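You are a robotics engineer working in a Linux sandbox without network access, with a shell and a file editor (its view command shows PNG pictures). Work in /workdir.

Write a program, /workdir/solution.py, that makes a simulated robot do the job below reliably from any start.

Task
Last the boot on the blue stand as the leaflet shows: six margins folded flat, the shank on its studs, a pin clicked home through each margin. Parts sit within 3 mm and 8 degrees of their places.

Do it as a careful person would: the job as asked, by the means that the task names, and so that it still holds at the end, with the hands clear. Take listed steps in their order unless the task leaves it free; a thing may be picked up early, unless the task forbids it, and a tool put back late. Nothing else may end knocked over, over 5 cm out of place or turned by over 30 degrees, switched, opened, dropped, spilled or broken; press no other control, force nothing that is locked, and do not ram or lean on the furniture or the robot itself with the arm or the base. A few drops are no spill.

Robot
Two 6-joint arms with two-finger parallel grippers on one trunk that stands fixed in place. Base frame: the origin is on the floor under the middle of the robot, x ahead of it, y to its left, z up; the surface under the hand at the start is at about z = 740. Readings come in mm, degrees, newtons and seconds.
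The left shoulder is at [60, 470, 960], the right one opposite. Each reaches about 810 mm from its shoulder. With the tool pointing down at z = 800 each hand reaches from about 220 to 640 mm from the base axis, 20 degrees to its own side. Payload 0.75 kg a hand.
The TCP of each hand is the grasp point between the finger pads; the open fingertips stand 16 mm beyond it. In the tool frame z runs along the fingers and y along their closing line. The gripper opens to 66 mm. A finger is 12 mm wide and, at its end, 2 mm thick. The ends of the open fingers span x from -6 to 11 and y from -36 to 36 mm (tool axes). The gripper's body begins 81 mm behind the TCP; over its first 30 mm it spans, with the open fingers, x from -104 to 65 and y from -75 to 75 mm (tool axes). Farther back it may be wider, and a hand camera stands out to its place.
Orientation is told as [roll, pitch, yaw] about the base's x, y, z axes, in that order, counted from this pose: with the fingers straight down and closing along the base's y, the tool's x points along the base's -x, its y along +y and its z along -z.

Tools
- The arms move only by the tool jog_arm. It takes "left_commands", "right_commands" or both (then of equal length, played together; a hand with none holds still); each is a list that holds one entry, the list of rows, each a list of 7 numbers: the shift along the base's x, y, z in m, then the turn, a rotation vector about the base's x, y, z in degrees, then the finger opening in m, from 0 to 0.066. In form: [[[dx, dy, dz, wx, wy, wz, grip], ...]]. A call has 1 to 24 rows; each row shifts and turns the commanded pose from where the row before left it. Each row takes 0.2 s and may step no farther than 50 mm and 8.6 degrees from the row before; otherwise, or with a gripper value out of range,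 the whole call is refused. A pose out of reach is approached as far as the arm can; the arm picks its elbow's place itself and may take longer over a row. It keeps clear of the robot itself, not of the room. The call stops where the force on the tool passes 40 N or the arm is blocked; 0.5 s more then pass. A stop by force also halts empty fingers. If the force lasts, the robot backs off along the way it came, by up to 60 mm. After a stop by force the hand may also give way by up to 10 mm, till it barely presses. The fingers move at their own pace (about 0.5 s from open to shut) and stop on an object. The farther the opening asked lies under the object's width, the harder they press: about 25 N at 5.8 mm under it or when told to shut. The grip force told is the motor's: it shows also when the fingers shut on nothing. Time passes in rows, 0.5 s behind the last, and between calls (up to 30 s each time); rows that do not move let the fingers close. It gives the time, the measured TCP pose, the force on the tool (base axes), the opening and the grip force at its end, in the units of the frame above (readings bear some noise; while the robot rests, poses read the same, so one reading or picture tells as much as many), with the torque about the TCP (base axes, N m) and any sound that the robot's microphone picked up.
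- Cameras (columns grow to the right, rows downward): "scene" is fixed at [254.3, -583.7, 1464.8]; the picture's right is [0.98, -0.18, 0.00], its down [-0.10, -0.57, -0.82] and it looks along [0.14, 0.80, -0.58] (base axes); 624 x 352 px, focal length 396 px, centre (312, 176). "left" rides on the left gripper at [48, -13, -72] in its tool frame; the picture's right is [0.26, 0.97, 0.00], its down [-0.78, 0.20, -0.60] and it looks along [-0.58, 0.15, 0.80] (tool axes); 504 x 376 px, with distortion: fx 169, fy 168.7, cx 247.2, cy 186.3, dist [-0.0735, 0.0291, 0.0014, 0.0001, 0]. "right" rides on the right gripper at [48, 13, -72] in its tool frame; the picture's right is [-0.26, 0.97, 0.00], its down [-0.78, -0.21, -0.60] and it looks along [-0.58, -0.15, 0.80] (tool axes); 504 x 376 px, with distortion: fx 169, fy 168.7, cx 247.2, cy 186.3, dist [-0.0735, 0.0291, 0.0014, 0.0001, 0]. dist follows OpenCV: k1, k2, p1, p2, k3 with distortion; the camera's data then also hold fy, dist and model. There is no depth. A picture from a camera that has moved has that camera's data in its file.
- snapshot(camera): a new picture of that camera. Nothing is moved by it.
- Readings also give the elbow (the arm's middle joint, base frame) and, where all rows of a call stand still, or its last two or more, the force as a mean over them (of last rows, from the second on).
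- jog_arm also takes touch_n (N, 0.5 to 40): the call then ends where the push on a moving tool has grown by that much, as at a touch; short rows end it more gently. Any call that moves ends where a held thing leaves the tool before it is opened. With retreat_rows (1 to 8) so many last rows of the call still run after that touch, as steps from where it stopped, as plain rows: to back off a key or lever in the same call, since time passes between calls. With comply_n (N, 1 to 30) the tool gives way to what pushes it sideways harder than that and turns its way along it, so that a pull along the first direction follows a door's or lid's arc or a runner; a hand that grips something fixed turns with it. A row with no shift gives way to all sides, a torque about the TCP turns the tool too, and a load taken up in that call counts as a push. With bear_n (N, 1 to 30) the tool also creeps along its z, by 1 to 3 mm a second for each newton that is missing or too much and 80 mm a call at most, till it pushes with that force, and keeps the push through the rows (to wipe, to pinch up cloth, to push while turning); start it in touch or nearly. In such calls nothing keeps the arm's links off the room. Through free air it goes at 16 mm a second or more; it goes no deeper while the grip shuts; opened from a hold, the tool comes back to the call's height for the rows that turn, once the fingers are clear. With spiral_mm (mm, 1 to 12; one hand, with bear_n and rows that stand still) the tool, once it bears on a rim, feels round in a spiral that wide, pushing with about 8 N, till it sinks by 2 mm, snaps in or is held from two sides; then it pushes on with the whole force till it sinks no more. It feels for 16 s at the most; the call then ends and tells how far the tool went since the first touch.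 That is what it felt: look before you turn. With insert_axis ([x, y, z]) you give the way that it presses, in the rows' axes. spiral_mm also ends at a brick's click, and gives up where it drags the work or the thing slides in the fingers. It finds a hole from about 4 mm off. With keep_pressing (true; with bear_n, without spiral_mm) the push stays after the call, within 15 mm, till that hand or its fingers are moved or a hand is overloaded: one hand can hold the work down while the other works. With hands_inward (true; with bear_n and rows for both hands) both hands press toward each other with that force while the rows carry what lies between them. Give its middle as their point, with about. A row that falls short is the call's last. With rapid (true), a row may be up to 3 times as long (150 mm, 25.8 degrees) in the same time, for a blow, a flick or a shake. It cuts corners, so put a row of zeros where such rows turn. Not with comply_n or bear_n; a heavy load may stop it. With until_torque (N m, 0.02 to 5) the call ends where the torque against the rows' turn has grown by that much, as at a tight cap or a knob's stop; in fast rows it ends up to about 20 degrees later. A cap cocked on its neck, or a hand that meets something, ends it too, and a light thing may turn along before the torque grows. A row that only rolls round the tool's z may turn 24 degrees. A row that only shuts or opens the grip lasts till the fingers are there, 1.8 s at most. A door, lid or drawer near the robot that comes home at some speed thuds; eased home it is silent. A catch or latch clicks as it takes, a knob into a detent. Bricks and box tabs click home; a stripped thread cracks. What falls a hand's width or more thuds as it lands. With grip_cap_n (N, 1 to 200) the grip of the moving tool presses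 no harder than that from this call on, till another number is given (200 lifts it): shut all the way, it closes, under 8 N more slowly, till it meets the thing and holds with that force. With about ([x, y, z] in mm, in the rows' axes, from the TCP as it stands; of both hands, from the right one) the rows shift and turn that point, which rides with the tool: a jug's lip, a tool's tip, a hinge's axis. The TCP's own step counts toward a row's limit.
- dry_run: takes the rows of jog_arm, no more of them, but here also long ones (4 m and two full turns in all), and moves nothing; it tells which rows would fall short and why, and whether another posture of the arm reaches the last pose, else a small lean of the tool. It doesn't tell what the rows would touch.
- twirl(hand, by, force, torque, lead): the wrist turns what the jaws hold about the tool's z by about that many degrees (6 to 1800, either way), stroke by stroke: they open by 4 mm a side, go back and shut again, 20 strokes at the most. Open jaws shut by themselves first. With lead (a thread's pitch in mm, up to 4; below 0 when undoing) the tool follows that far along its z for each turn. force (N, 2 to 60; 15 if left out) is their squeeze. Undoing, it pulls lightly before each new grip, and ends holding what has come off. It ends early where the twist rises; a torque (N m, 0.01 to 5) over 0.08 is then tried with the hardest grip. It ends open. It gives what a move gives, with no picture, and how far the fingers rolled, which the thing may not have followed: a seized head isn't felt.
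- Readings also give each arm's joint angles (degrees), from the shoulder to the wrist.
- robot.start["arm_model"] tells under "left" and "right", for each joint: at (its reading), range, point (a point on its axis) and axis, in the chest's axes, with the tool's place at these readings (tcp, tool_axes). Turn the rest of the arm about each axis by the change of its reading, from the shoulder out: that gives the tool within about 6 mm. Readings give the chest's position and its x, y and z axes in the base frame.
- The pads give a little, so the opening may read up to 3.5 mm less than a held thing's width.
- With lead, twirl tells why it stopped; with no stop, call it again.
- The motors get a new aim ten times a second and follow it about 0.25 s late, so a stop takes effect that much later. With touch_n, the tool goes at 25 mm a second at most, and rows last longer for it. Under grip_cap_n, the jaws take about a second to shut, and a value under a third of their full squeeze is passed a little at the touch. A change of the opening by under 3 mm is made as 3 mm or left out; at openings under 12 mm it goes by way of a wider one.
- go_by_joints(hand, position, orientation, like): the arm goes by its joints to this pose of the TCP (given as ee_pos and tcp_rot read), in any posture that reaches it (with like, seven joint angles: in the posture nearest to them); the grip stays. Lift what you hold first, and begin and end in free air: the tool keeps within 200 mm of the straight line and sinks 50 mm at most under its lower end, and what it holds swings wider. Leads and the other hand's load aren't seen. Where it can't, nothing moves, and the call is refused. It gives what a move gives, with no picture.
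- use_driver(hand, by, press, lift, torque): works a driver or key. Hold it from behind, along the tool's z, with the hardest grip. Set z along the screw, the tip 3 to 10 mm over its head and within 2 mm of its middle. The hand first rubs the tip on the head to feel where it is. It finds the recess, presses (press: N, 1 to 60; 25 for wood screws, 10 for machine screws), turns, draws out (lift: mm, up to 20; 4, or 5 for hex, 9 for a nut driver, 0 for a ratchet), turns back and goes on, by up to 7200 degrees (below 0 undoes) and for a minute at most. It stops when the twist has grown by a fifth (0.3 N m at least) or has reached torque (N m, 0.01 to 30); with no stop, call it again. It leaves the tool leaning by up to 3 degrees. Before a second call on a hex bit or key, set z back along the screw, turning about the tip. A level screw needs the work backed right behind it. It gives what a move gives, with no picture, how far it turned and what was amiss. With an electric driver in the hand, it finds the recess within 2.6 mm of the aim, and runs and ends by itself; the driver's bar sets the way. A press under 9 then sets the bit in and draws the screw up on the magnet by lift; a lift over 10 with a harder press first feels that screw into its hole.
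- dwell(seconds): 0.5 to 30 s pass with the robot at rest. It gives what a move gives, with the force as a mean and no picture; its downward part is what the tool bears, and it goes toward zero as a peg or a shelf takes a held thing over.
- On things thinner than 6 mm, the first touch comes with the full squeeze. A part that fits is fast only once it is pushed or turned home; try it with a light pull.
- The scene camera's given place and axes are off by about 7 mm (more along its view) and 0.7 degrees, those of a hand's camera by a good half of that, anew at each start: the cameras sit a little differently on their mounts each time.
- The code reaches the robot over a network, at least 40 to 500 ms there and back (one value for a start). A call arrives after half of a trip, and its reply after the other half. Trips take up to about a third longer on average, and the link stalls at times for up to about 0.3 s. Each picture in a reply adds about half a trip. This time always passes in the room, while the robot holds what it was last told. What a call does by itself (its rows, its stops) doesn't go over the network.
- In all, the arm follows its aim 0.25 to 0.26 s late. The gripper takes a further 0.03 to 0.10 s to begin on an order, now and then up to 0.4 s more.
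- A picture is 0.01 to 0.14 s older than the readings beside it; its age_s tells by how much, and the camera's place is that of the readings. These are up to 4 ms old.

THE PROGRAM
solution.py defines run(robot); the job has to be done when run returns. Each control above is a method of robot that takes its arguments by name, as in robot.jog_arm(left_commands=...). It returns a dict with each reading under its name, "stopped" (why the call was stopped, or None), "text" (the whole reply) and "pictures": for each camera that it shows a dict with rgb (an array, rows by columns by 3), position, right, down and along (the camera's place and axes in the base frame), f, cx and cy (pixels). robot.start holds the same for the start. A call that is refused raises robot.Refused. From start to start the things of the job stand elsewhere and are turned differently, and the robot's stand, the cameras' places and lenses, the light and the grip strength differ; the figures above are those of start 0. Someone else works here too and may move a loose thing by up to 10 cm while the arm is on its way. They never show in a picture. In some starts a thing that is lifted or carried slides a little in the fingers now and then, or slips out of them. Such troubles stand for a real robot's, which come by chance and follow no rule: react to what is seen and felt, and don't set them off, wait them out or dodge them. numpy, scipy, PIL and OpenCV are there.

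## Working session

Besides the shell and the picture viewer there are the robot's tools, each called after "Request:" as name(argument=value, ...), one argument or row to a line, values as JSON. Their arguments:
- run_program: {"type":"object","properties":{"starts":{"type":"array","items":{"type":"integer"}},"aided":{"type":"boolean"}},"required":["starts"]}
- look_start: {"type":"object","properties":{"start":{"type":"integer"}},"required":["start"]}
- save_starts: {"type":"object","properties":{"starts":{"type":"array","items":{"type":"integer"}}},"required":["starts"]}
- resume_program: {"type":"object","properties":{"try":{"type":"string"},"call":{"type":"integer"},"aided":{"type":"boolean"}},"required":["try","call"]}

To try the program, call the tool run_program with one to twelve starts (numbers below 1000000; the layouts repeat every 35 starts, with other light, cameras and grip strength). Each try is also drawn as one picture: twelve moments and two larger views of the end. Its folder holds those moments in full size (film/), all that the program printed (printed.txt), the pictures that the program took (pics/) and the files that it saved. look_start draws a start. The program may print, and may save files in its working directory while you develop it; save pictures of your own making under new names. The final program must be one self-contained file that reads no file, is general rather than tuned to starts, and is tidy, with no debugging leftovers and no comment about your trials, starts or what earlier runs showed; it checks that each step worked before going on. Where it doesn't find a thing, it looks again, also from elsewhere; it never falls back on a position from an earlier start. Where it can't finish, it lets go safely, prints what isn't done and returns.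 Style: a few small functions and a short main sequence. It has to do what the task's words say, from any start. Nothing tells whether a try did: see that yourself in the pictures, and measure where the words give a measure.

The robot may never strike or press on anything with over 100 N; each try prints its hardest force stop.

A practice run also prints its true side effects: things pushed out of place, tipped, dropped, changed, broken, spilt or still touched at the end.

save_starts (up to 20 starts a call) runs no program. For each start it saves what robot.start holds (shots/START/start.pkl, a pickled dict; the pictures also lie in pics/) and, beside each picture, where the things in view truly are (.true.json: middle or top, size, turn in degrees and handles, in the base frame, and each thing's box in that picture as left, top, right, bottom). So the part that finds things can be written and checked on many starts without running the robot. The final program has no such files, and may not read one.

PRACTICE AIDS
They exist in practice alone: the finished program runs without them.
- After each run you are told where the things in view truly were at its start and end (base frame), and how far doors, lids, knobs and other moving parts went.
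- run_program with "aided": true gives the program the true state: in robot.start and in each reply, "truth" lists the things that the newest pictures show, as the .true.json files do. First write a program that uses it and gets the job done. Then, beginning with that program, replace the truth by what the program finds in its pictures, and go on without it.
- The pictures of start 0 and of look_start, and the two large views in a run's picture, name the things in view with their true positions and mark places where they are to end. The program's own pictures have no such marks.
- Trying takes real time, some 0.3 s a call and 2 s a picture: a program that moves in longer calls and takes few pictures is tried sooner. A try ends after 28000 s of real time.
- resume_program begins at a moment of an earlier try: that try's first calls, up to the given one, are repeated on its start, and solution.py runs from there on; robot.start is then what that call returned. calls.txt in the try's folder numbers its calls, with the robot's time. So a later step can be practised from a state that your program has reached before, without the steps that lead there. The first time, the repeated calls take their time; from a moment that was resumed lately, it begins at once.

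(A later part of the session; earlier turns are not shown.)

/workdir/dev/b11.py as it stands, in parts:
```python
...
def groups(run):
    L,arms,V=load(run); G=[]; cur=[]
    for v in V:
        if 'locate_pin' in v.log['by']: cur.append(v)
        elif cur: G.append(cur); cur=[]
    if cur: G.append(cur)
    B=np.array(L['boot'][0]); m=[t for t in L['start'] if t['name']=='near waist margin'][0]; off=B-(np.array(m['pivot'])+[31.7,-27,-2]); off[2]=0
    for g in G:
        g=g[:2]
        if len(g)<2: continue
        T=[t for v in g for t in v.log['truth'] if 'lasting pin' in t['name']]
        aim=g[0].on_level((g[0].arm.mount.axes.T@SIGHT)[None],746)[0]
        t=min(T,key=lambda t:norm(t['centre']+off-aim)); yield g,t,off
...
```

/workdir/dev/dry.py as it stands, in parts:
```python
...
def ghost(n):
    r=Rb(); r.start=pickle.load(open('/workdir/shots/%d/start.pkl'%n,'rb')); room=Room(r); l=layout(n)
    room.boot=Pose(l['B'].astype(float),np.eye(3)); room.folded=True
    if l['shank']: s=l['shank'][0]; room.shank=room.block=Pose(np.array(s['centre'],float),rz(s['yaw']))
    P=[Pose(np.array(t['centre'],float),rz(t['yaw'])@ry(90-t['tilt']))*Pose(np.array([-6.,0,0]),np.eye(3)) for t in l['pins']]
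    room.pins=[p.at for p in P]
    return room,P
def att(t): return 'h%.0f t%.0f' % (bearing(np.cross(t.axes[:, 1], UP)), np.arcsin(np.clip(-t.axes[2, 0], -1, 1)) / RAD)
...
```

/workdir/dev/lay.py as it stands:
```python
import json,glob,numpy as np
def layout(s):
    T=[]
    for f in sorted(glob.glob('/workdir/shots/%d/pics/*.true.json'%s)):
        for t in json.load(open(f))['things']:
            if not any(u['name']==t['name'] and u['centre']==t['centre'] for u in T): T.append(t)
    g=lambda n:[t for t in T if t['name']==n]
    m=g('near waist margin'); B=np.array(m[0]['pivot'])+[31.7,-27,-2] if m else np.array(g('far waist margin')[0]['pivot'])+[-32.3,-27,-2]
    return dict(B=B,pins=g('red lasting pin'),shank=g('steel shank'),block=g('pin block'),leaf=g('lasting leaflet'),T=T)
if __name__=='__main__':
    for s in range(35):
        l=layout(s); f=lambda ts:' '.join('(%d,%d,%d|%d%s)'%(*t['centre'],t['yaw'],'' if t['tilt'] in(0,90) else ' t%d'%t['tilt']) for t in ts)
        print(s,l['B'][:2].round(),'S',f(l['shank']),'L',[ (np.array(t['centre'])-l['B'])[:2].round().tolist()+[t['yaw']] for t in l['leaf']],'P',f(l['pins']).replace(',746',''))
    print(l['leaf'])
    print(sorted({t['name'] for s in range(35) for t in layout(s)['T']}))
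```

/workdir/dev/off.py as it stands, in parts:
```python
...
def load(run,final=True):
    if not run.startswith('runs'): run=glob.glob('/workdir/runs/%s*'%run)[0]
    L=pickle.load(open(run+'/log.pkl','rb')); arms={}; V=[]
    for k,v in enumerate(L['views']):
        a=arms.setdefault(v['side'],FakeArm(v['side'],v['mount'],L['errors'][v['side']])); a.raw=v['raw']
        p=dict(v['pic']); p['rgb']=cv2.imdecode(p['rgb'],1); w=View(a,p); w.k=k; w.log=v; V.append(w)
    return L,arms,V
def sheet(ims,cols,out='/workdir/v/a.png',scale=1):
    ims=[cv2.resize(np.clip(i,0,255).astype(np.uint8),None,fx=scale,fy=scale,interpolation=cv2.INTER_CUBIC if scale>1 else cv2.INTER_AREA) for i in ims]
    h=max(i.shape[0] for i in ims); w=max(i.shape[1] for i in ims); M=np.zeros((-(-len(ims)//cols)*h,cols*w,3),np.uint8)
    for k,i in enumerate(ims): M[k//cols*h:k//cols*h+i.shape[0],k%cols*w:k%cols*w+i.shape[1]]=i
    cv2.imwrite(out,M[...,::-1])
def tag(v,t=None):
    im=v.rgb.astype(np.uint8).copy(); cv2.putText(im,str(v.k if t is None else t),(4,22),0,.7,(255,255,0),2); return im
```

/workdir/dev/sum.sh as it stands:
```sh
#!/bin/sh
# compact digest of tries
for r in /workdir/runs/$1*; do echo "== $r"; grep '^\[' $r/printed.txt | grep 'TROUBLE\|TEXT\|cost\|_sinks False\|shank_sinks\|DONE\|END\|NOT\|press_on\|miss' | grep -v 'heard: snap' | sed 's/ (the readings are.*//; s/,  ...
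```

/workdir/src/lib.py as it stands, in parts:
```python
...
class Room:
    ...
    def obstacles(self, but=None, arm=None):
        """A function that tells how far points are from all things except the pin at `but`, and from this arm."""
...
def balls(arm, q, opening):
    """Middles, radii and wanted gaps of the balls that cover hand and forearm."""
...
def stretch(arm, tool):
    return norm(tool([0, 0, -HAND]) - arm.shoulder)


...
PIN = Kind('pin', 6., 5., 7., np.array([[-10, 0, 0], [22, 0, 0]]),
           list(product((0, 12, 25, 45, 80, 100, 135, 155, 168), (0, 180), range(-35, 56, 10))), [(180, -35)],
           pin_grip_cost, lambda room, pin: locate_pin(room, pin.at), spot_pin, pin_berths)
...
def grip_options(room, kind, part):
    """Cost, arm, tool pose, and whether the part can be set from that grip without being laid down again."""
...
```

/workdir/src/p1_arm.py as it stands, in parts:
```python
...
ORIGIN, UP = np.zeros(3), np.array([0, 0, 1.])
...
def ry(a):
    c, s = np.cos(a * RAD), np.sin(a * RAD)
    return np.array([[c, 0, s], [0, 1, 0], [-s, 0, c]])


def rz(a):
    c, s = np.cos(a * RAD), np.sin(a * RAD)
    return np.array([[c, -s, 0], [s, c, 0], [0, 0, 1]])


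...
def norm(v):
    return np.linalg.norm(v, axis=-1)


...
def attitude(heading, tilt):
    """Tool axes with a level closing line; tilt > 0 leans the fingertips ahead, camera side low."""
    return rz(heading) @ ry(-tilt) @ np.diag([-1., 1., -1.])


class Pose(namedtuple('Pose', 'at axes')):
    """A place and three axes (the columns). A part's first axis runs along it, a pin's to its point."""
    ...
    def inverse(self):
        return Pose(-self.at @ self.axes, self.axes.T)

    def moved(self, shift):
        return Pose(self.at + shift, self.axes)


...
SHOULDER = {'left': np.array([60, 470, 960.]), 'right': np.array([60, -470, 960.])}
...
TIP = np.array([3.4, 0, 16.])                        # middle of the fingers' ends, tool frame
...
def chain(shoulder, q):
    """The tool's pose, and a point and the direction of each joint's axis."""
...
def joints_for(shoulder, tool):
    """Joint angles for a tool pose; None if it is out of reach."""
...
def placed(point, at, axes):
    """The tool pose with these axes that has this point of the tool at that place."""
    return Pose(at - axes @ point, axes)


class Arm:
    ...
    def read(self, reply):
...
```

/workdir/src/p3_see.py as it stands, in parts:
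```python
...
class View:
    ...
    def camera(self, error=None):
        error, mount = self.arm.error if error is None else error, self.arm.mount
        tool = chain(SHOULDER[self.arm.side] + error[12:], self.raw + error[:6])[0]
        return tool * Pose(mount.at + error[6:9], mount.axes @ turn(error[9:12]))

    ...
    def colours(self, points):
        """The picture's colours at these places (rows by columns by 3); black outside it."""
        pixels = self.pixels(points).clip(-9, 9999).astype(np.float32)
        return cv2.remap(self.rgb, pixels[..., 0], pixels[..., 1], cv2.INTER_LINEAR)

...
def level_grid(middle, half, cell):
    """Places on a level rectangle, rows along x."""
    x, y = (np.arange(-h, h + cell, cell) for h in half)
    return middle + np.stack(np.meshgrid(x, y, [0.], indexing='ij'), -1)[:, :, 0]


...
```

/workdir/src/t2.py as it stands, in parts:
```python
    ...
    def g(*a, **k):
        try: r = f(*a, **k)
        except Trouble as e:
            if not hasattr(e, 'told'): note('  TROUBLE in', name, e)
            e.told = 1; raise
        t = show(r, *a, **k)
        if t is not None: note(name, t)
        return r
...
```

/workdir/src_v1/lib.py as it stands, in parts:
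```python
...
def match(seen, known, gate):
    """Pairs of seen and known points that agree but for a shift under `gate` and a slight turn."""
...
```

```bash
cd /workdir; grep '^\[' runs/030_start93/printed.txt | grep -v 'touch\|best_shank\|heard: snap' | cut -c1-230 | sed -n 1,110p
```

```text
[57 115s] calibrate [-0.15 -0.4  -0.24  1.52  1.29  1.53 -0.89 -3.55  0.29 -0.02  0.06  0.16 -0.34 -2.29 -4.91] [ 0.42 -0.33  0.35 -0.76 -1.15  1.   -7.26  2.33  5.42 -0.14 -0.19 -0.13  0.04  2.55 -1.93] boot [511.1 225.8 916. ] y
[57 115s] survey v26 shank [542.4 -16.8 762. ] y-87 e0 pins [[418.0, -105.0, 744.0], [519.0, -107.0, 744.0], [383.0, 16.0, 745.0], [508.0, 6.0, 753.0], [388.0, 127.0, 746.0], [341.0, -112.0, 742.0]]
[94 178s] fold_side v27 [74.1, -0.0, 76.6, 74.5, 0.0, -0.0]
[130 232s] fold_side v28 [-0.0, -0.0, -0.0, -0.0, -0.0, 0.0]
[137 252s] locate_shank v30 [544.9 -16.3 761. ] y-89 e0 TRUE [543.0, -20.0, 762.0] y-90.0 t0
[137 252s] cheapest cost 17.8 (no hand gets a grip on the shank)
[140 260s] spot_shank v31 by [-0.5 -0.5  0. ]
[157 277s] take right h76 t40 w11.8 held [ 3.  -0.  15.6] a-40 TRUE [543.0, -20.0, 762.0] y-90.0 t0
[165 294s] lay_down right h19 t41 [366.   59.5 742. ] y-160 e0
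[173 319s] locate_shank v33 [368.7  59.4 738. ] y-160 e0 TRUE [366.0, 57.0, 742.0] y-161.0 t0
[173 319s] cheapest cost 79.2 (no hand gets a grip on the shank)
[175 323s] spot_shank v34 by [ 0.5 -0.   0. ]
[188 338s] take left h20 t40 w11.6 held [ 4.1  0.  16.9] a-41 TRUE [366.0, 57.0, 742.0] y-161.0 t0
[191 349s]   TROUBLE in spot_shank the shank is not where it was
[204 371s] lay_down left h-80 t40 [394.5 303.9 742. ] y100 e0
[233 429s] survey v48 shank [394.5 303.9 742. ] y-81 e0 pins [[509.0, 6.0, 755.0], [518.0, -106.0, 746.0], [417.0, -104.0, 746.0], [381.0, 15.0, 746.0], [387.0, 126.0, 747.0], [343.0, -197.0, 744.0]]
[240 455s] locate_shank v50 [395.4 304.1 740. ] y-79 e0 TRUE [395.0, 302.0, 742.0] y101.0 t0
[240 455s] cheapest cost 23.6 (no hand gets a grip on the shank)
[243 467s] spot_shank v51 by [ 0.5 -1.   0. ]
[253 479s] take left h-79 t30 w11.8 held [ 5.1 -0.  15.5] a150 TRUE [395.0, 302.0, 742.0] y101.0 t0
[255 484s] spot_shank v52 by [-0.5  0.5 -0. ]
[260 490s] shank_sinks True 0.4 at [-0.1  0.5]
[274 512s] press_on 10:0.1
[280 525s] studs_show v53 True
[285 538s] locate_pin v57 [ 340.7 -197.6  745.3] y157 e0 shaft [0.16, 0.34, 0.01, 0.01] TRUE [334.0, -198.0, 746.0] y67.0 t90
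[289 550s] spot_pin v58 by [ 0.  -0.3  0. ] 
[298 562s] take right h157 t15 w10.4 held [ 5.3  0.  10.5] a165 TRUE [334.0, -198.0, 746.0] y67.0 t90
[307 583s] lay_down right h-80 t15 [364.  -82.4 746. ] y-80 e0
[315 607s] locate_pin v60 [365.4 -82.8 741.5] y-80 e0 shaft [0.02, 0.06, 0.3, 0.14] TRUE [363.0, -91.0, 746.0] y-171.0 t90
[315 607s] cheapest cost 23.3 (no hand gets a grip on the pin)
[318 616s] spot_pin v61 by [-0.5  0.   0. ] 
[329 629s] take left h100 t-35 w10.6 held [-1.9  0.   9.7] a36 TRUE [363.0, -91.0, 746.0] y-171.0 t90
[333 642s] spot_pin v62 by [-1.  1.  0.] at [542.1 174.2 956.7] TRUE [543.0, 171.0, 956.0] y-36.0 t2
[348 660s] pin_sinks True h-90 t55 from [-0.4  0.7] to [0.8 0.9] 6:7.6 9:4.8 12:3.9 15:2.6 18:2.5 21:2.4 24:2.3 27:2.3
[367 686s] press_on 10:-3.2
[372 700s] locate_pin v64 [383.5  15.3 743.1] y2 e0 shaft [0.42, 0.15, 0.02, 0.03] TRUE [387.0, 13.0, 746.0] y1.0 t90
[375 710s] spot_pin v65 by [-0.2 -0.   0. ] 
[388 725s] take left h157 t-35 w10.4 held [ 2.3 -0.  11.4] a35 TRUE [387.0, 13.0, 746.0] y1.0 t90
[391 734s] spot_pin v66 by [-0.   0.5 -0. ] at [537.  225.7 956.4] TRUE [539.0, 223.0, 957.0] y85.0 t2
[402 747s] pin_sinks True h-89 t55 from [0.6 0.7] to [0.5 1.1] 6:5.3 9:3.6 12:-0.7 12:-0.8
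[411 769s] locate_pin v68 [388.6 126.3 744.2] y16 e0 shaft [0.3, 0.08, 0.02, 0.02] TRUE [392.0, 126.0, 746.0] y16.0 t90
[414 779s] spot_pin v69 by [-0.3  0.3  0. ] 
[424 791s] take left h-164 t-35 w10.6 held [ 0.8 -0.  10.4] a36 TRUE [392.0, 126.0, 746.0] y16.0 t90
[427 799s] spot_pin v70 by [ 1.   0.8 -0. ] at [533.9 277.1 952.7] TRUE [535.0, 275.0, 953.0] y82.0 t3
[436 810s] pin_sinks False h-90 t55 from [-1.7  1. ] to [-1.3  1.5] 6:8.5 9:8.3 12:8.2
[445 820s] pin_sinks False h-89 t54 from [ 1.3 -1.7] to [ 1.8 -0.6] 6:8.6 9:7.5 12:7.5
[455 831s] pin_sinks False h-89 t56 from [-2.1 -1.7] to [-1.3 -1.4] 6:8.7 9:8.3 12:8.2
[470 847s] pin_sinks True h-90 t55 from [0.2 0.4] to [0.6 0.6] 6:5.6 9:3.7 12:1.2 15:-0.8 15:-0.9
[479 868s] locate_pin v72 [ 417.7 -105.4  746.5] y-161 e0 shaft [0.01, 0.0, 0.3, 0.25] TRUE [411.0, -110.0, 746.0] y-161.0 t90
[482 877s] spot_pin v73 by [ 0.5 -0.7  0. ] 
[492 889s] take right h19 t15 w10.4 held [ 2.5 -0.  11.3] a-15 TRUE [411.0, -110.0, 746.0] y-161.0 t90
[499 902s] lay_down right h81 t16 [362.8  -8.8 746. ] y-100 e0
[505 920s] locate_pin v75 [363.7  -8.5 742.5] y-100 e0 shaft [0.0, 0.0, 0.22, 0.17] TRUE [360.0, -16.0, 746.0] y169.0 t90
[508 926s] spot_pin v76 by [-0.  -0.2  0. ] 
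[516 937s] take left h80 t-35 w10.4 held [ 2.8  0.  11.6] a35 TRUE [360.0, -16.0, 746.0] y169.0 t90
[519 948s] spot_pin v77 by [-0.   0.2  0. ] at [483.8 172.3 954.6] TRUE [485.0, 170.0, 955.0] y89.0 t2
[530 963s] pin_sinks True h-91 t53 from [0.3 0.3] to [1.  1.6] 6:5.7 9:1.8 12:0.0 15:-1.0 18:-2.1 21:-3.8 24:-4.0 27:-4.1
[550 990s] press_on 10:-4.0 13:-5.3
[557 1010s] locate_pin v79 [509.4   6.6 753. ] y98 e0 shaft [0.31, 0.41, 0.0, 0.0] TRUE [506.0, 9.0, 752.0] y10.0 t90
[557 1010s] cheapest cost 20.0 (no hand gets a grip on the pin)
[562 1024s] spot_pin v80 by [0.5 4.5 0. ] 
[570 1034s] take NOT HELD left h-2 t45
[578 1058s] locate_pin v82 [507.    7.4 753.2] y98 e0 shaft [0.36, 0.36, 0.0, 0.0] TRUE [504.0, 9.0, 752.0] y10.0 t90
[578 1058s] cheapest cost 22.7 (no hand gets a grip on the pin)
[583 1075s] spot_pin v83 by [-0.2  0.   0. ] 
[596 1089s] take NOT HELD left h178 t-35
[604 1114s] locate_pin v85 [505.    8.5 752.8] y98 e0 shaft [0.3, 0.39, 0.0, 0.0] TRUE [502.0, 11.0, 752.0] y11.0 t90
[604 1114s] cheapest cost 27.1 (no hand gets a grip on the pin)
[609 1129s] spot_pin v86 by [-0.5 -1.2  0. ] 
[621 1143s] take left h-2 t25 w30.4 held [ 1.3 -7.4 10.1] a-24 TRUE [502.0, 11.0, 752.0] y11.0 t90
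[629 1163s] lay_down left h-80 t24 [395.7 303.9 746. ] y20 e0
[634 1178s] locate_pin v88 [399.8 302.  745.2] y18 e0 shaft [0.29, 0.11, 0.01, 0.0] TRUE [405.0, 301.0, 746.0] y-73.0 t90
[637 1188s] spot_pin v89 by [-0.3 -0.3  0. ] 
[648 1202s] take left h-162 t-35 w10.4 held [ 1.8 -0.  11.2] a35 TRUE [405.0, 301.0, 746.0] y-73.0 t90
[651 1209s] spot_pin v90 by [0.  0.2 0. ] at [491.9 226.5 953.8] TRUE [494.0, 224.0, 954.0] y28.0 t2
[664 1225s] pin_sinks True h-90 t55 from [-0.8 -0.3] to [-0.9 -3. ] 6:7.0 9:6.3 12:6.1 15:5.9 18:3.7 21:2.0 24:-2.7 27:-2.9
[688 1259s] TEXT ['heard: thud', 'stopped in row 3 (left hand): the force on the tool passed its limit at 40 N (the readings are from after the stop); the commanded pose is now the measured one']
[690 1261s] press_on 10:-25.8 13:-25.8 16:-25.9 19:-25.9 22:-26.0 25:-25.3
[690 1261s]   TROUBLE in set_pin a pin has not clicked
[711 1301s] cheapest cost 12.9 (the left camera gets no view)
[723 1322s] survey v103 shank [394.5 303.9 742. ] y-81 e0 pins [[518.0, -107.0, 746.0], [421.0, 291.0, 746.0]]
[730 1347s] locate_pin v105 [420.  291.1 745.3] y30 e0 shaft [0.29, 0.0, 0.01, 0.02] TRUE [425.0, 292.0, 746.0] y119.0 t90
[733 1356s] spot_pin v106 by [0. 0. 0.] 
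[745 1370s] take left h-150 t-35 w10.6 held [ 6.2 -0.  14.1] a35 TRUE [425.0, 292.0, 746.0] y119.0 t90
[748 1378s] spot_pin v107 by [0.5 0.2 0. ] at [488.3 224.4 953. ] TRUE [490.0, 222.0, 954.0] y-168.0 t2
[761 1393s] pin_sinks True h-89 t55 from [ 0.5 -0. ] to [0.5 0.5] 6:6.5 9:3.8 12:3.0 15:2.4 18:-1.4 18:-1.5
[771 1416s] locate_pin v109 [ 517.9 -106.9  745.8] y15 e0 shaft [0.22, 0.18, 0.01, 0.04] TRUE [522.0, -109.0, 746.0] y15.0 t90
[773 1418s] spot_pin v110 by [0.2 0.3 0. ] 
[784 1432s] take right h15 t25 w10.4 held [ 0.7  0.  13. ] a155 TRUE [522.0, -109.0, 746.0] y15.0 t90
[791 1445s] lay_down right h40 t24 [396.4  59.4 746. ] y40 e0
[799 1468s] locate_pin v112 [399.6  57.  743.7] y40 e0 shaft [0.31, 0.08, 0.02, 0.0] TRUE [402.0, 58.0, 746.0] y-50.0 t90
[802 1476s] spot_pin v113 by [-0.3  0.   0. ] 
[815 1491s] take left h-152 t-35 w10.6 held [ 3.7  0.  12.5] a36 TRUE [402.0, 58.0, 746.0] y-50.0 t90
[818 1499s] spot_pin v114 by [4.  1.2 0. ] at [493.4 275.6 951.2] TRUE [494.0, 279.0, 953.0] y-55.0 t2
[827 1509s] pin_sinks False h-90 t55 from [-1.2  0.2] to [-1.5 -0.1] 6:9.4 9:9.3 12:9.2
[837 1520s] pin_sinks False h-89 t56 from [ 0.8 -0.8] to [ 1.  -1.3] 6:9.3 9:9.3 12:9.3
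[848 1532s] pin_sinks False h-90 t55 from [0.2 1.2] to [0.3 0.2] 6:9.1 9:9.0 12:8.9
[860 1545s] pin_sinks False h-90 t54 from [-0.1  2.9] to [0.1 1.7] 6:9.0 9:8.9 12:8.5
[863 1548s] spot_pin v115 by [-1.   1.3 -0. ] at [491.  279.4 940.3] TRUE [492.0, 283.0, 942.0] y-56.0 t5
[872 1558s] pin_sinks False h-89 t56 from [-0.4 -1.3] to [-0.  -3.1] 6:9.3 9:9.0 12:8.8
[882 1569s] pin_sinks False h-91 t55 from [-0.9  4.8] to [-1.1  2.9] 6:8.3 9:8.2 12:7.9
[900 1590s] pin_sinks True h-92 t55 from [0.2 3.6] to [-6.9 -1. ] 6:7.8 9:7.1 12:6.9 15:5.8 18:3.9 21:-9.8 24:-9.9 27:-10.0
[921 1619s] TEXT ['heard: thud']
[922 1621s] TEXT ['heard: thud']
[924 1623s] TEXT ['stopped in row 2 (left hand): the force on the tool passed its limit at 40 N (the readings are from after the stop); the commanded pose is now the measured one']
[926 1625s] press_on 10:-13.2 13:-13.4 16:-13.3 19:-24.4 22:-24.6 25:-24.7 28:-23.7
[926 1625s]   TROUBLE in set_pin a pin has not clicked
[959 1688s] survey v128 shank [394.5 303.9 742. ] y-81 e0 pins []
[959 1688s]   TROUBLE in set_pin no more pins are to be seen
[991 1750s] survey v141 shank [394.5 303.9 742. ] y-81 e0 pins []
```

```bash
cd /workdir && for s in 83 79 90 92 94 96 100 101 103 104; do dev/sum.sh 030_start$s | grep -v 'END\|DONE\|camera gets\|press_on\|shank_sinks'; done
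```

```text
== /workdir/runs/030_start83
== /workdir/runs/030_start79
[374 866s] cheapest cost 24.8 (no hand gets a grip on the pin)
[390 895s] TEXT ['heard: thud', 'stopped in row 11 (left hand): the held thing left the tool; the commanded pose is now the measured one']
[404 930s]   TROUBLE in locate_pin a pin is not plain to see
[472 1096s] pin_sinks False h-90 t55 from [-0.5 -0.3] to [-1.6  0.2] 6:7.7 9:7.5 12:7.5
== /workdir/runs/030_start90
== /workdir/runs/030_start92
[361 698s] cheapest cost 22.7 (no hand gets a grip on the pin)
[433 825s]   TROUBLE in locate_pin a pin is not plain to see
== /workdir/runs/030_start94
[162 338s] cheapest cost 32.0 (no hand gets a grip on the shank)
[173 362s] take NOT HELD right h81 t25
[180 387s] cheapest cost 12.1 (no hand gets a grip on the shank)
[193 413s]   TROUBLE in spot_shank the shank is not where it was
[254 558s]   TROUBLE in spot_shank the shank is not where it was
[674 1435s] cheapest cost 12.2 (no hand gets a grip on the pin)
== /workdir/runs/030_start96
== /workdir/runs/030_start100
[405 683s]   TROUBLE in locate_pin a pin is not plain to see
[565 987s] cheapest cost 13.5 (no hand gets a grip on the pin)
[574 1002s] take NOT HELD right h-18 t35
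[579 1015s] cheapest cost 15.4 (no hand gets a grip on the pin)
== /workdir/runs/030_start101
[355 636s] cheapest cost 12.9 (no hand gets a grip on the pin)
[435 790s]   TROUBLE in locate_pin a pin is not plain to see
== /workdir/runs/030_start103
[131 232s] cheapest cost 12.7 (no hand gets a grip on the shank)
[475 826s] cheapest cost 24.6 (no hand gets a grip on the pin)
== /workdir/runs/030_start104
[56 122s]   TROUBLE in calibrate the right camera finds too few pins to calibrate on
[681 1412s] pin_sinks False h-89 t55 from [1.1 0.9] to [1.6 0.4] 6:7.9 9:7.9 12:8.0
[689 1423s] pin_sinks False h-89 t55 from [-2.  -0.6] to [-1.1  0.6] 6:8.8 9:8.0 12:8.1
[699 1434s] pin_sinks False h-90 t55 from [ 1. -4.] to [ 1.1 -4. ] 6:10.6
```

```bash
cd /workdir/dev && cat > r9.py <<'E'
from dry import *
CASES={2:(547,81,-146),18:(567,80,-76),17:(583,60,-174),19:(644,73,100),28:(641,188,139)}
def case(n):
    room,P=ghost(n); x,y,a=CASES[n]
    p=Pose(np.array([x,y,746.]),rz(a))*Pose(np.array([-6.,0,0]),np.eye(3))
    room.pins=[q for q in room.pins if norm(q-p.at)>15]+[p.at]
    return room,p
if __name__=='__main__':
  for n in CASES:
    room,p=case(n)
    for d in ([0,0,0],[6,4,0]):
        O=sorted(grip_options(room,PIN,p.moved(d)),key=lambda o:o[0])
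        print(n,d,[('%.0f'%c,a.side,att(t)) for c,a,t,r in O[:4]])
    # free orientation
    dist=room.obstacles(but=p.at); best=[]
    for arm in room.arms:
      for h,t,r in product(range(-180,180,10),range(0,66,5),range(-180,180,30)):
        tool=placed(TIP,p.at,attitude(h,t)@rz(r)); q=joints_for(arm.shoulder,tool)
        if q is None: continue
        m,ra,w=balls(arm,q,20); g=(dist(m)-ra); best.append((round(g[12:].min(),1),arm.side,h,t,r,round(stretch(arm,tool)),int(g[12:].argmin())))
    print('   ',sorted(best,reverse=True)[:5])
E
python r9.py 2>&1 | sed 's/np.float64//g'; grep '^\[' ../runs/030_start94/printed.txt | grep -v 'touch\|heard: snap' | cut -c1-200 | sed -n 8,50p
```

```text
2 [0, 0, 0] []
2 [6, 4, 0] [('inf', 'left', 'h79 t-35')]
    [((4.7), 'right', 60, 60, 30, 571, 3), ((0.8), 'left', -100, 40, -60, 578, 10), ((0.8), 'left', -100, 35, -60, 582, 4), ((-0.1), 'right', 50, 50, 120, 580, 6), ((-1.1), 'left', -100, 30, -60, 586, 4)]
18 [0, 0, 0] []
18 [6, 4, 0] [('inf', 'left', 'h92 t-35'), ('inf', 'left', 'h92 t-35')]
    [((8.8), 'left', -90, 30, -60, 580, 4), ((8.8), 'left', -90, 25, -60, 588, 4), ((8.8), 'left', -90, 20, -60, 597, 4), ((7.7), 'left', -80, 25, -60, 575, 4), ((7.3), 'left', -90, 35, -60, 573, 9)]
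17 [0, 0, 0] [('inf', 'left', 'h6 t55'), ('inf', 'left', 'h6 t55')]
17 [6, 4, 0] []
    [((6.1), 'left', 10, 50, 120, 578, 6), ((3.6), 'left', 10, 45, 90, 584, 4), ((1.6), 'left', 10, 50, 0, 577, 6), ((1.4), 'left', 0, 50, 120, 554, 6), ((0.8), 'left', 10, 45, 120, 583, 6)]
19 [0, 0, 0] []
19 [6, 4, 0] []
    [((-10.5), 'left', -10, 65, 60, 554, 4), ((-13.5), 'left', -10, 65, 30, 554, 6), ((-18.5), 'left', -10, 60, 120, 557, 8), ((-18.5), 'left', -50, 35, -180, 591, 8), ((-19.6), 'left', -10, 60, 90, 558, 8)]
28 [0, 0, 0] [('11', 'left', 'h-41 t35'), ('11', 'left', 'h-53 t35'), ('11', 'left', 'h127 t-35'), ('13', 'left', 'h-66 t45')]
28 [6, 4, 0] [('10', 'left', 'h-41 t35'), ('11', 'left', 'h-53 t35'), ('12', 'left', 'h127 t-35'), ('13', 'left', 'h-29 t35')]
    [((31.3), 'left', -30, 20, -120, 577, 9), ((31.2), 'left', -30, 20, -90, 578, 10), ((31.0), 'left', -30, 20, 60, 579, 10), ((31.0), 'left', -30, 20, -60, 580, 10), ((31.0), 'left', -40, 20, -150, 578, 10)]
[132 273s]   best_shank 2 2.58 [486.2 -69.4 762. ] y-89 e0
[132 273s]   best_shank 2 2.86 [486.2 -69.4 762. ] y-89 e0
[132 273s] locate_shank v30 [486.2 -69.4 762. ] y-89 e0 TRUE [493.0, -70.0, 762.0] y-90.0 t0
[134 278s]   best_shank 1 2.25 [486.2 -69.4 762. ] y-89 e0
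[134 278s] spot_shank v31 by [0. 0. 0.]
[147 294s] take right h91 t25 w11.8 held [ 3.1  0.  14.2] a-25 TRUE [493.0, -70.0, 762.0] y-90.0 t0
[154 307s] lay_down right h80 t24 [336.9   9.1 742. ] y-100 e0
[162 338s]   best_shank 2 1.38 [336.9   9.1 740. ] y-100 e0
[162 338s]   best_shank 2 1.67 [336.9   9.1 740. ] y-99 e0
[162 338s] locate_shank v33 [336.9   9.1 740. ] y-99 e0 TRUE [344.0, 9.0, 742.0] y-100.0 t0
[162 338s] cheapest cost 32.0 (no hand gets a grip on the shank)
[165 350s]   best_shank 1 1.99 [337.5  10.  740. ] y-99 e0
[165 350s] spot_shank v34 by [-1.   0.5  0. ]
[173 362s] take NOT HELD right h81 t25
[180 387s]   best_shank 2 1.19 [335.9   9.3 740. ] y-99 e0
[180 387s]   best_shank 2 1.53 [337.    9.6 741. ] y-100 e0
[180 387s] locate_shank v36 [337.    9.6 741. ] y-100 e0 TRUE [344.0, 9.0, 742.0] y-100.0 t0
[180 387s] cheapest cost 12.1 (no hand gets a grip on the shank)
[182 394s]   best_shank 1 2.34 [336.9   9.1 741. ] y-100 e0
[182 394s] spot_shank v37 by [0.5 0.  0. ]
[191 408s] take left h-100 t15 w11.8 held [ 3.5 -0.  15.3] a165 TRUE [344.0, 9.0, 742.0] y-100.0 t0
[193 413s]   best_shank 1 0.58 [456.  191.9 945.7] y-90 e1
[193 413s]   TROUBLE in spot_shank the shank is not where it was
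[206 442s] lay_down left h60 t16 [337.6 149.7 742. ] y60 e0
[236 505s]   best_shank 13 0.58 [336.1 155.2 762. ] y-117 e0
[236 505s]   best_shank 13 1.12 [337.8 149.8 742. ] y-117 e0
[236 505s]   best_shank 13 0.64 [437.6 236.5 921. ] y-99 e0
[236 505s] survey v51 shank [337.8 149.8 742. ] y-117 e0 pins [[546.0, -145.0, 746.0], [416.0, -197.0, 745.0], [525.0, -78.0, 748.0], [572.0, -25.0, 747.0], [323.0, -118.0, 745.0], [363.0, 90.0, 746.0
[243 534s]   best_shank 2 1.53 [337.  150.3 742. ] y-119 e0
[243 534s]   best_shank 2 1.97 [337.2 149.6 742. ] y-120 e0
[243 534s] locate_shank v53 [337.2 149.6 742. ] y-120 e0 TRUE [346.0, 149.0, 742.0] y60.0 t0
[245 537s]   best_shank 1 1.81 [337.8 149.8 742. ] y-120 e0
[245 537s] spot_shank v54 by [-0.5  0.5  0. ]
[251 547s] take left h60 t20 w11.8 held [ 3.7  0.  15.8] a-20 TRUE [346.0, 149.0, 742.0] y60.0 t0
[254 558s]   best_shank 1 0.36 [454.9 193.  944.2] y90 e0
[254 558s]   TROUBLE in spot_shank the shank is not where it was
[266 586s] lay_down left h60 t20 [335.6 150.1 742. ] y-120 e0
[284 624s] cheapest cost 17.5 (the left camera gets no view)
[296 649s]   best_shank 13 0.59 [535.8 305.6 762. ] y-111 e0
[296 649s]   best_shank 13 1.16 [336.1 150.8 742. ] y-117 e0
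[296 649s]   best_shank 13 0.68 [437.3 234.6 921. ] y-99 e0
[296 649s] survey v68 shank [336.1 150.8 742. ] y-117 e0 pins [[571.0, -23.0, 748.0], [416.0, -195.0, 747.0], [544.0, -144.0, 748.0], [524.0, -78.0, 750.0], [323.0, -117.0, 747.0], [362.0, 89.0, 747.0
[303 678s]   best_shank 2 1.62 [334.7 150.4 740. ] y-119 e0
```

```bash
cd /workdir/dev && grep '^\[' ../runs/030_start94/printed.txt | grep -v 'touch\|heard: snap' | cut -c1-200 | sed -n 51,60p; cat > s1.py <<'E'
from off import *
ims=[]
for run,ks in (('030_start94',(38,55,72)),('030_start93',(35,52,114))):
    L,arms,V=load(run); ims+=[tag(V[k])[40:300,90:420] for k in ks]
sheet(ims,3,scale=1.6)
E
python s1.py
```

```text
[303 678s]   best_shank 2 2.08 [334.7 150.4 741. ] y-119 e0
[303 678s] locate_shank v70 [334.7 150.4 741. ] y-119 e0 TRUE [343.0, 150.0, 742.0] y61.0 t0
[305 681s]   best_shank 1 2.00 [334.3 150.6 741. ] y-119 e0
[305 681s] spot_shank v71 by [-0.  -0.5  0. ]
[314 694s] take left h61 t25 w11.8 held [ 4.1  0.  15.9] a-25 TRUE [343.0, 150.0, 742.0] y61.0 t0
[317 706s]   best_shank 1 0.73 [452.9 188.8 946.4] y90 e0
[317 706s] spot_shank v72 by [-4.5 -1.5  0. ]
[320 712s] shank_sinks False 5.9 at [ 1.3 -0. ]
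[328 722s] shank_sinks False 5.7 at [-0.5 -0. ]
[338 734s] shank_sinks False 5.8 at [0.6 1.8]
```

View /workdir/v/a.png

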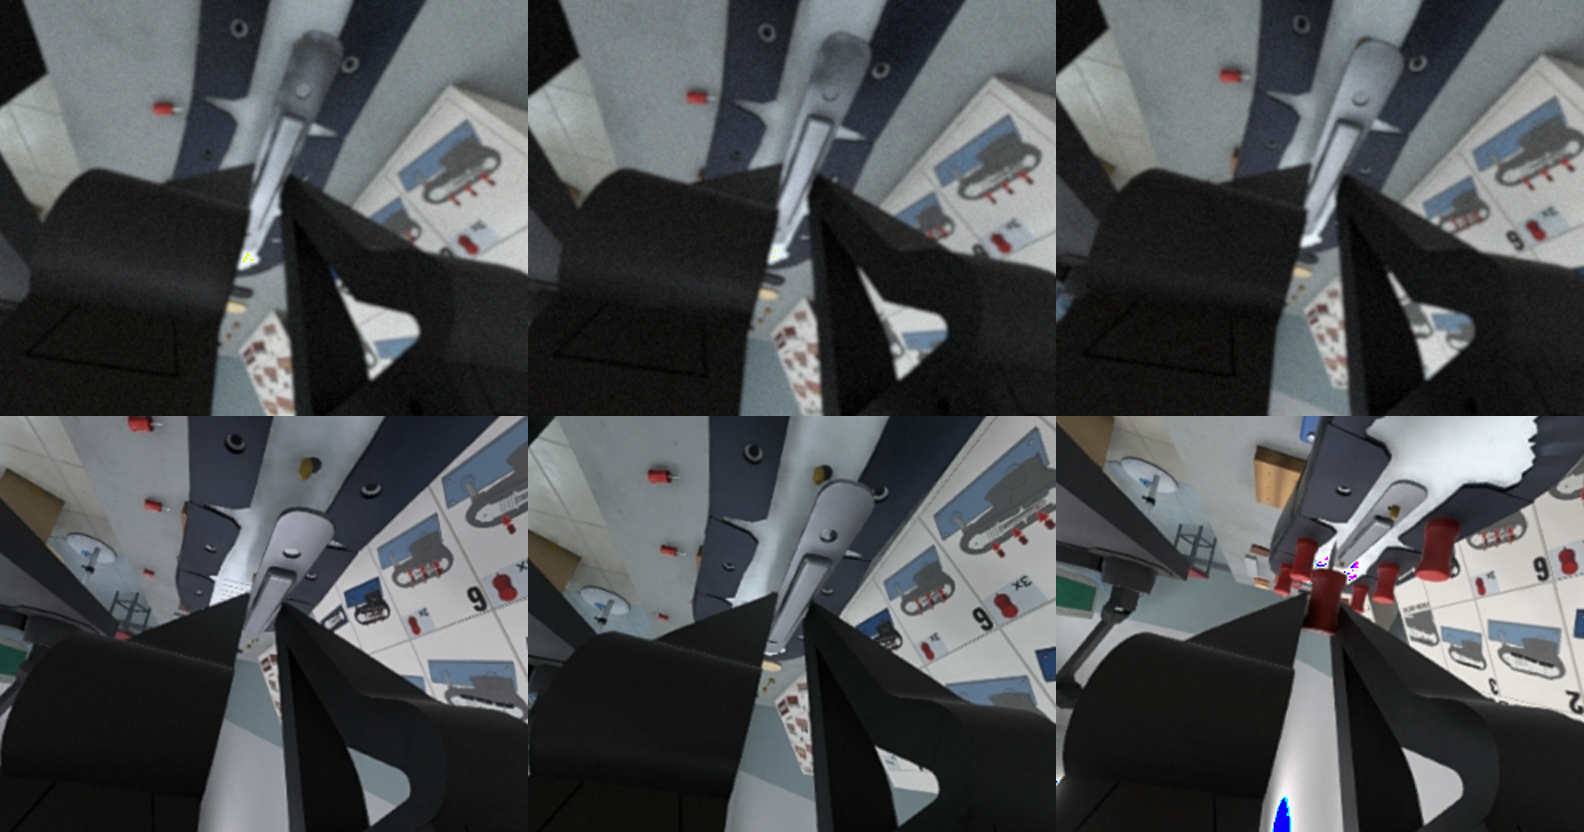

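```bash
cd /workdir/dev && sed -i 's/im=v.rgb.astype(np.uint8).copy()/im=v.rgb.clip(0,255).astype(np.uint8)/' off.py && cat > s2.py <<'E'
from off import *
import re,os
D=[]
for r in sorted(glob.glob('/workdir/runs/02[0128]*')+glob.glob('/workdir/runs/030*')):
    if not os.path.exists(r+'/log.pkl'): continue
    txt=open(r+'/printed.txt').read().split('\n')
    L=None; held=None; last=None
    for i,l in enumerate(txt):
        m=re.match(r'\[(\d+) \d+s\] take left h\S+ t\S+ w11\.\d held \[(.*?)\] a(\S+)',l)
        if m: held=(np.array(m[2].split(),float),float(m[3])); last=None; continue
        if 'locate_pin' in l: break
        m=re.match(r'\[(\d+) \d+s\]   best_shank 1 (\S+) \[(.*?)\]',l)
        if m and held and float(m[3].split()[2])>900:
            if L is None: L,arms,V=load(r.split('/')[-1])
            v=[v for v in V if v.log['call']==int(m[1])][0]
            tool=chain(SHOULDER['left']+v.arm.error[12:],v.raw+v.arm.error[:6])[0]
            part=tool*Pose(held[0],ry(-held[1]))
            T=[t for t in v.log['truth'] or [] if 'shank' in t['name']]
            off=np.array(L['boot'][0])[:2]-None if 0 else None
            tr=None
            if T and 'boot' in L:
                B=np.array([t for t in L['start'] if t['name']=='near waist margin'][0]['pivot'])+[31.7,-27,-2] if [t for t in L['start'] if t['name']=='near waist margin'] else None
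                if B is not None: tr=part.inverse()(np.array(T[0]['centre'])-B+L['boot'][0])
            seen=part.inverse()(np.array(m[3].split(),float))
            v.log=None; v.arm.greys=[]
            D.append((r[-12:],v,part,float(m[2]),seen,tr)); print(r[-12:],v.k,held[1],m[2],seen.round(1),None if tr is None else tr.round(1))
pickle.dump(D,open('/workdir/v/held.pkl','wb'))
ims=[]
for name,v,part,sc,seen,tr in D:
    s=np.sign(part.inverse()(v.camera().at)[0]); im=v.colours((part*Pose(ORIGIN,rz(90-90*s)))(level_grid(np.array([28,0,0.]),(32,12),0.25))).clip(0,255).astype(np.uint8)
    cv2.putText(im,'%.1f'%sc,(2,14),0,.5,(255,255,0),1); im[int((47.6+4)*4),:15]=(255,0,0); ims.append(im)
sheet(ims,16)
E
python s2.py
```

```text
/020_start39 32 155.0 1.87 [ 2.6 -0.5 -0. ] [3.1 0.8 0.5]
/020_start60 32 155.0 1.79 [ 1.  -0.5 -0. ] [ 1.7 -0.4  2.1]
/020_start67 35 -20.0 1.61 [ 0.4 -0.5  0. ] [ 0.1  0.  -0.1]
/021_start36 32 171.0 2.62 [-1.  -0.5  0.1] [-0.1  0.1  0.1]Traceback (most recent call last):
  File "/workdir/dev/s2.py", line 15, in <module>
    v=[v for v in V if v.log['call']==int(m[1])][0]
                       ~~~~~^^^^^^^^
TypeError: 'NoneType' object is not subscriptable
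```

View /workdir/v/a.png

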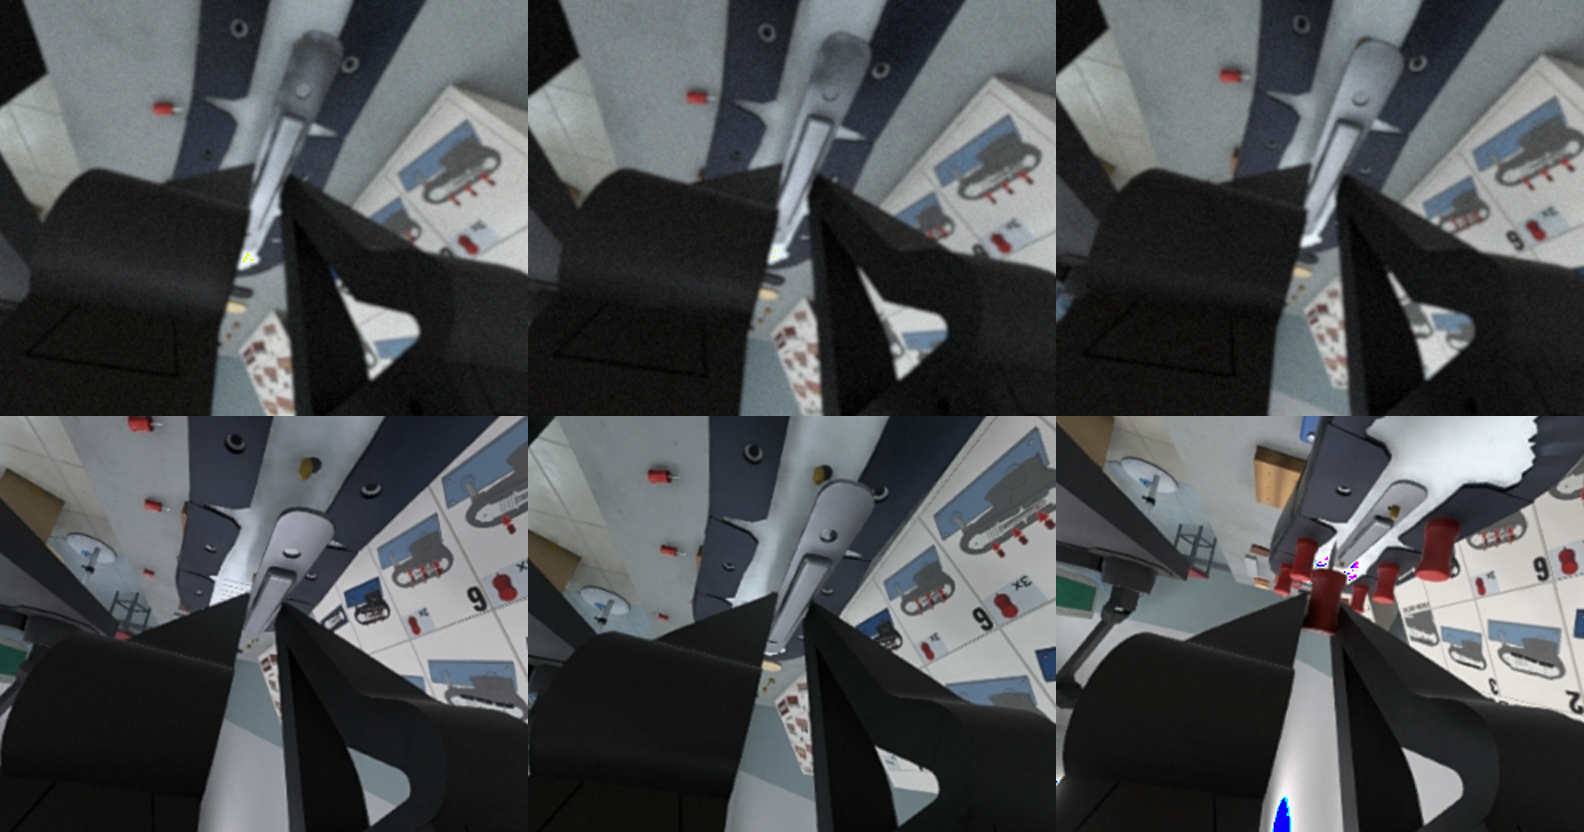

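```bash
cd /workdir/dev && sed -i 's/v.log=None; //' s2.py && python s2.py
```

```text
/020_start39 32 155.0 1.87 [ 2.6 -0.5 -0. ] [3.1 0.8 0.5]
/020_start60 32 155.0 1.79 [ 1.  -0.5 -0. ] [ 1.7 -0.4  2.1]
/020_start67 35 -20.0 1.61 [ 0.4 -0.5  0. ] [ 0.1  0.  -0.1]
/021_start36 32 171.0 2.62 [-1.  -0.5  0.1] [-0.1  0.1  0.1]
/021_start36 33 171.0 2.70 [-0.5 -0.5  0. ] [0.1 0.1 0.4]
/021_start36 34 171.0 2.51 [-0.5 -0.5 -0. ] [ 0.5 -0.2  1.5]
/021_start36 35 171.0 2.73 [-0.5  0.  -0. ] [-0.4 -0.3  1.2]
/021_start36 36 171.0 2.79 [-0.5  0.   0. ] [ 0.  -0.7  0.9]
/021_start36 53 -25.0 1.70 [ 4.5 -0.  -0.1] [ 0.5 -0.8 -0.2]
/021_start62 35 160.0 0.99 [ 9.   1.5 -0.1] [-0.9 -0.   6.9]
/021_start62 54 160.0 1.38 [  3.8   1.4 -26.6] [  3.4   3.2 -25.7]
/021_start62 55 160.0 0.89 [-0.6 -0.  -0.6] [-0.6  1.2  1.4]
/021_start87 38 -20.0 1.87 [ 0.5 -0.5 -0. ] [-0.7  0.5 -0.7]
/022_start42 38 10.0 2.49 [ 0.5 -0.5 -0. ] [-0.1 -0.3 -0.4]
/022_start47 32 155.0 1.65 [ 2. -0.  0.] [ 3.1 -0.6  1.5]
/022_start63 35 -20.0 1.74 [ 1.  0. -0.] [0.5 0.5 0.1]
/028_start72 35 -10.0 1.79 [ 1.5 -0.   0.1] [ 0.1 -0.2  1. ]
/028_start75 35 160.0 2.07 [-0.4  0.   0. ] [-0.5  0.1 -0.3]
/028_start76 35 159.0 0.80 [4.  0.5 0. ] [ 0.4  0.6 -1. ]
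/028_start78 51 165.0 2.18 [-0.5 -0.  -0.1] [-0.5  0.1 -0.1]
/028_start86 32 160.0 1.99 [-2.  -0.5  0. ] [ 1.7 -0.8  0.1]
/028_start86 33 160.0 2.34 [0.5 0.  0. ] [ 1.3 -0.1  2.4]
/028_start99 32 165.0 2.27 [-0.5 -0.5  0. ] [0.3 0.4 0.5]
030_start100 35 170.0 2.35 [ 0.5 -0.5 -0. ] [ 0.3 -0.7  0.6]
030_start103 35 170.0 1.95 [-0.  -0.5 -0. ] [ 0.7 -0.6  0.2]
030_start104 63 165.0 1.57 [-1.5 -1.   0. ] [-1.   0.   0.1]
/030_start92 32 155.0 1.87 [ 1.  -0.5 -0. ] [1.8 0.5 1.1]
/030_start93 35 -41.0 0.43 [ 1.5 -2.5  0. ] [-0.1  1.  -0.1]
/030_start93 52 150.0 1.48 [-0.4  0.5  0. ] [-0.1  0.8  0.7]
/030_start94 38 165.0 0.58 [-0.4  0.  -0. ] [-0.7  0.5  0.3]
/030_start94 55 -20.0 0.36 [ 0.5 -0.5 -0. ] [1.7 1.1 0.1]
/030_start94 72 -25.0 0.73 [-4.6 -1.5  0. ] [ 0.8  0.  -0.6]
/030_start96 32 160.0 2.06 [-1.  -0.5 -0. ] [-0.2 -0.1  1.5]
```

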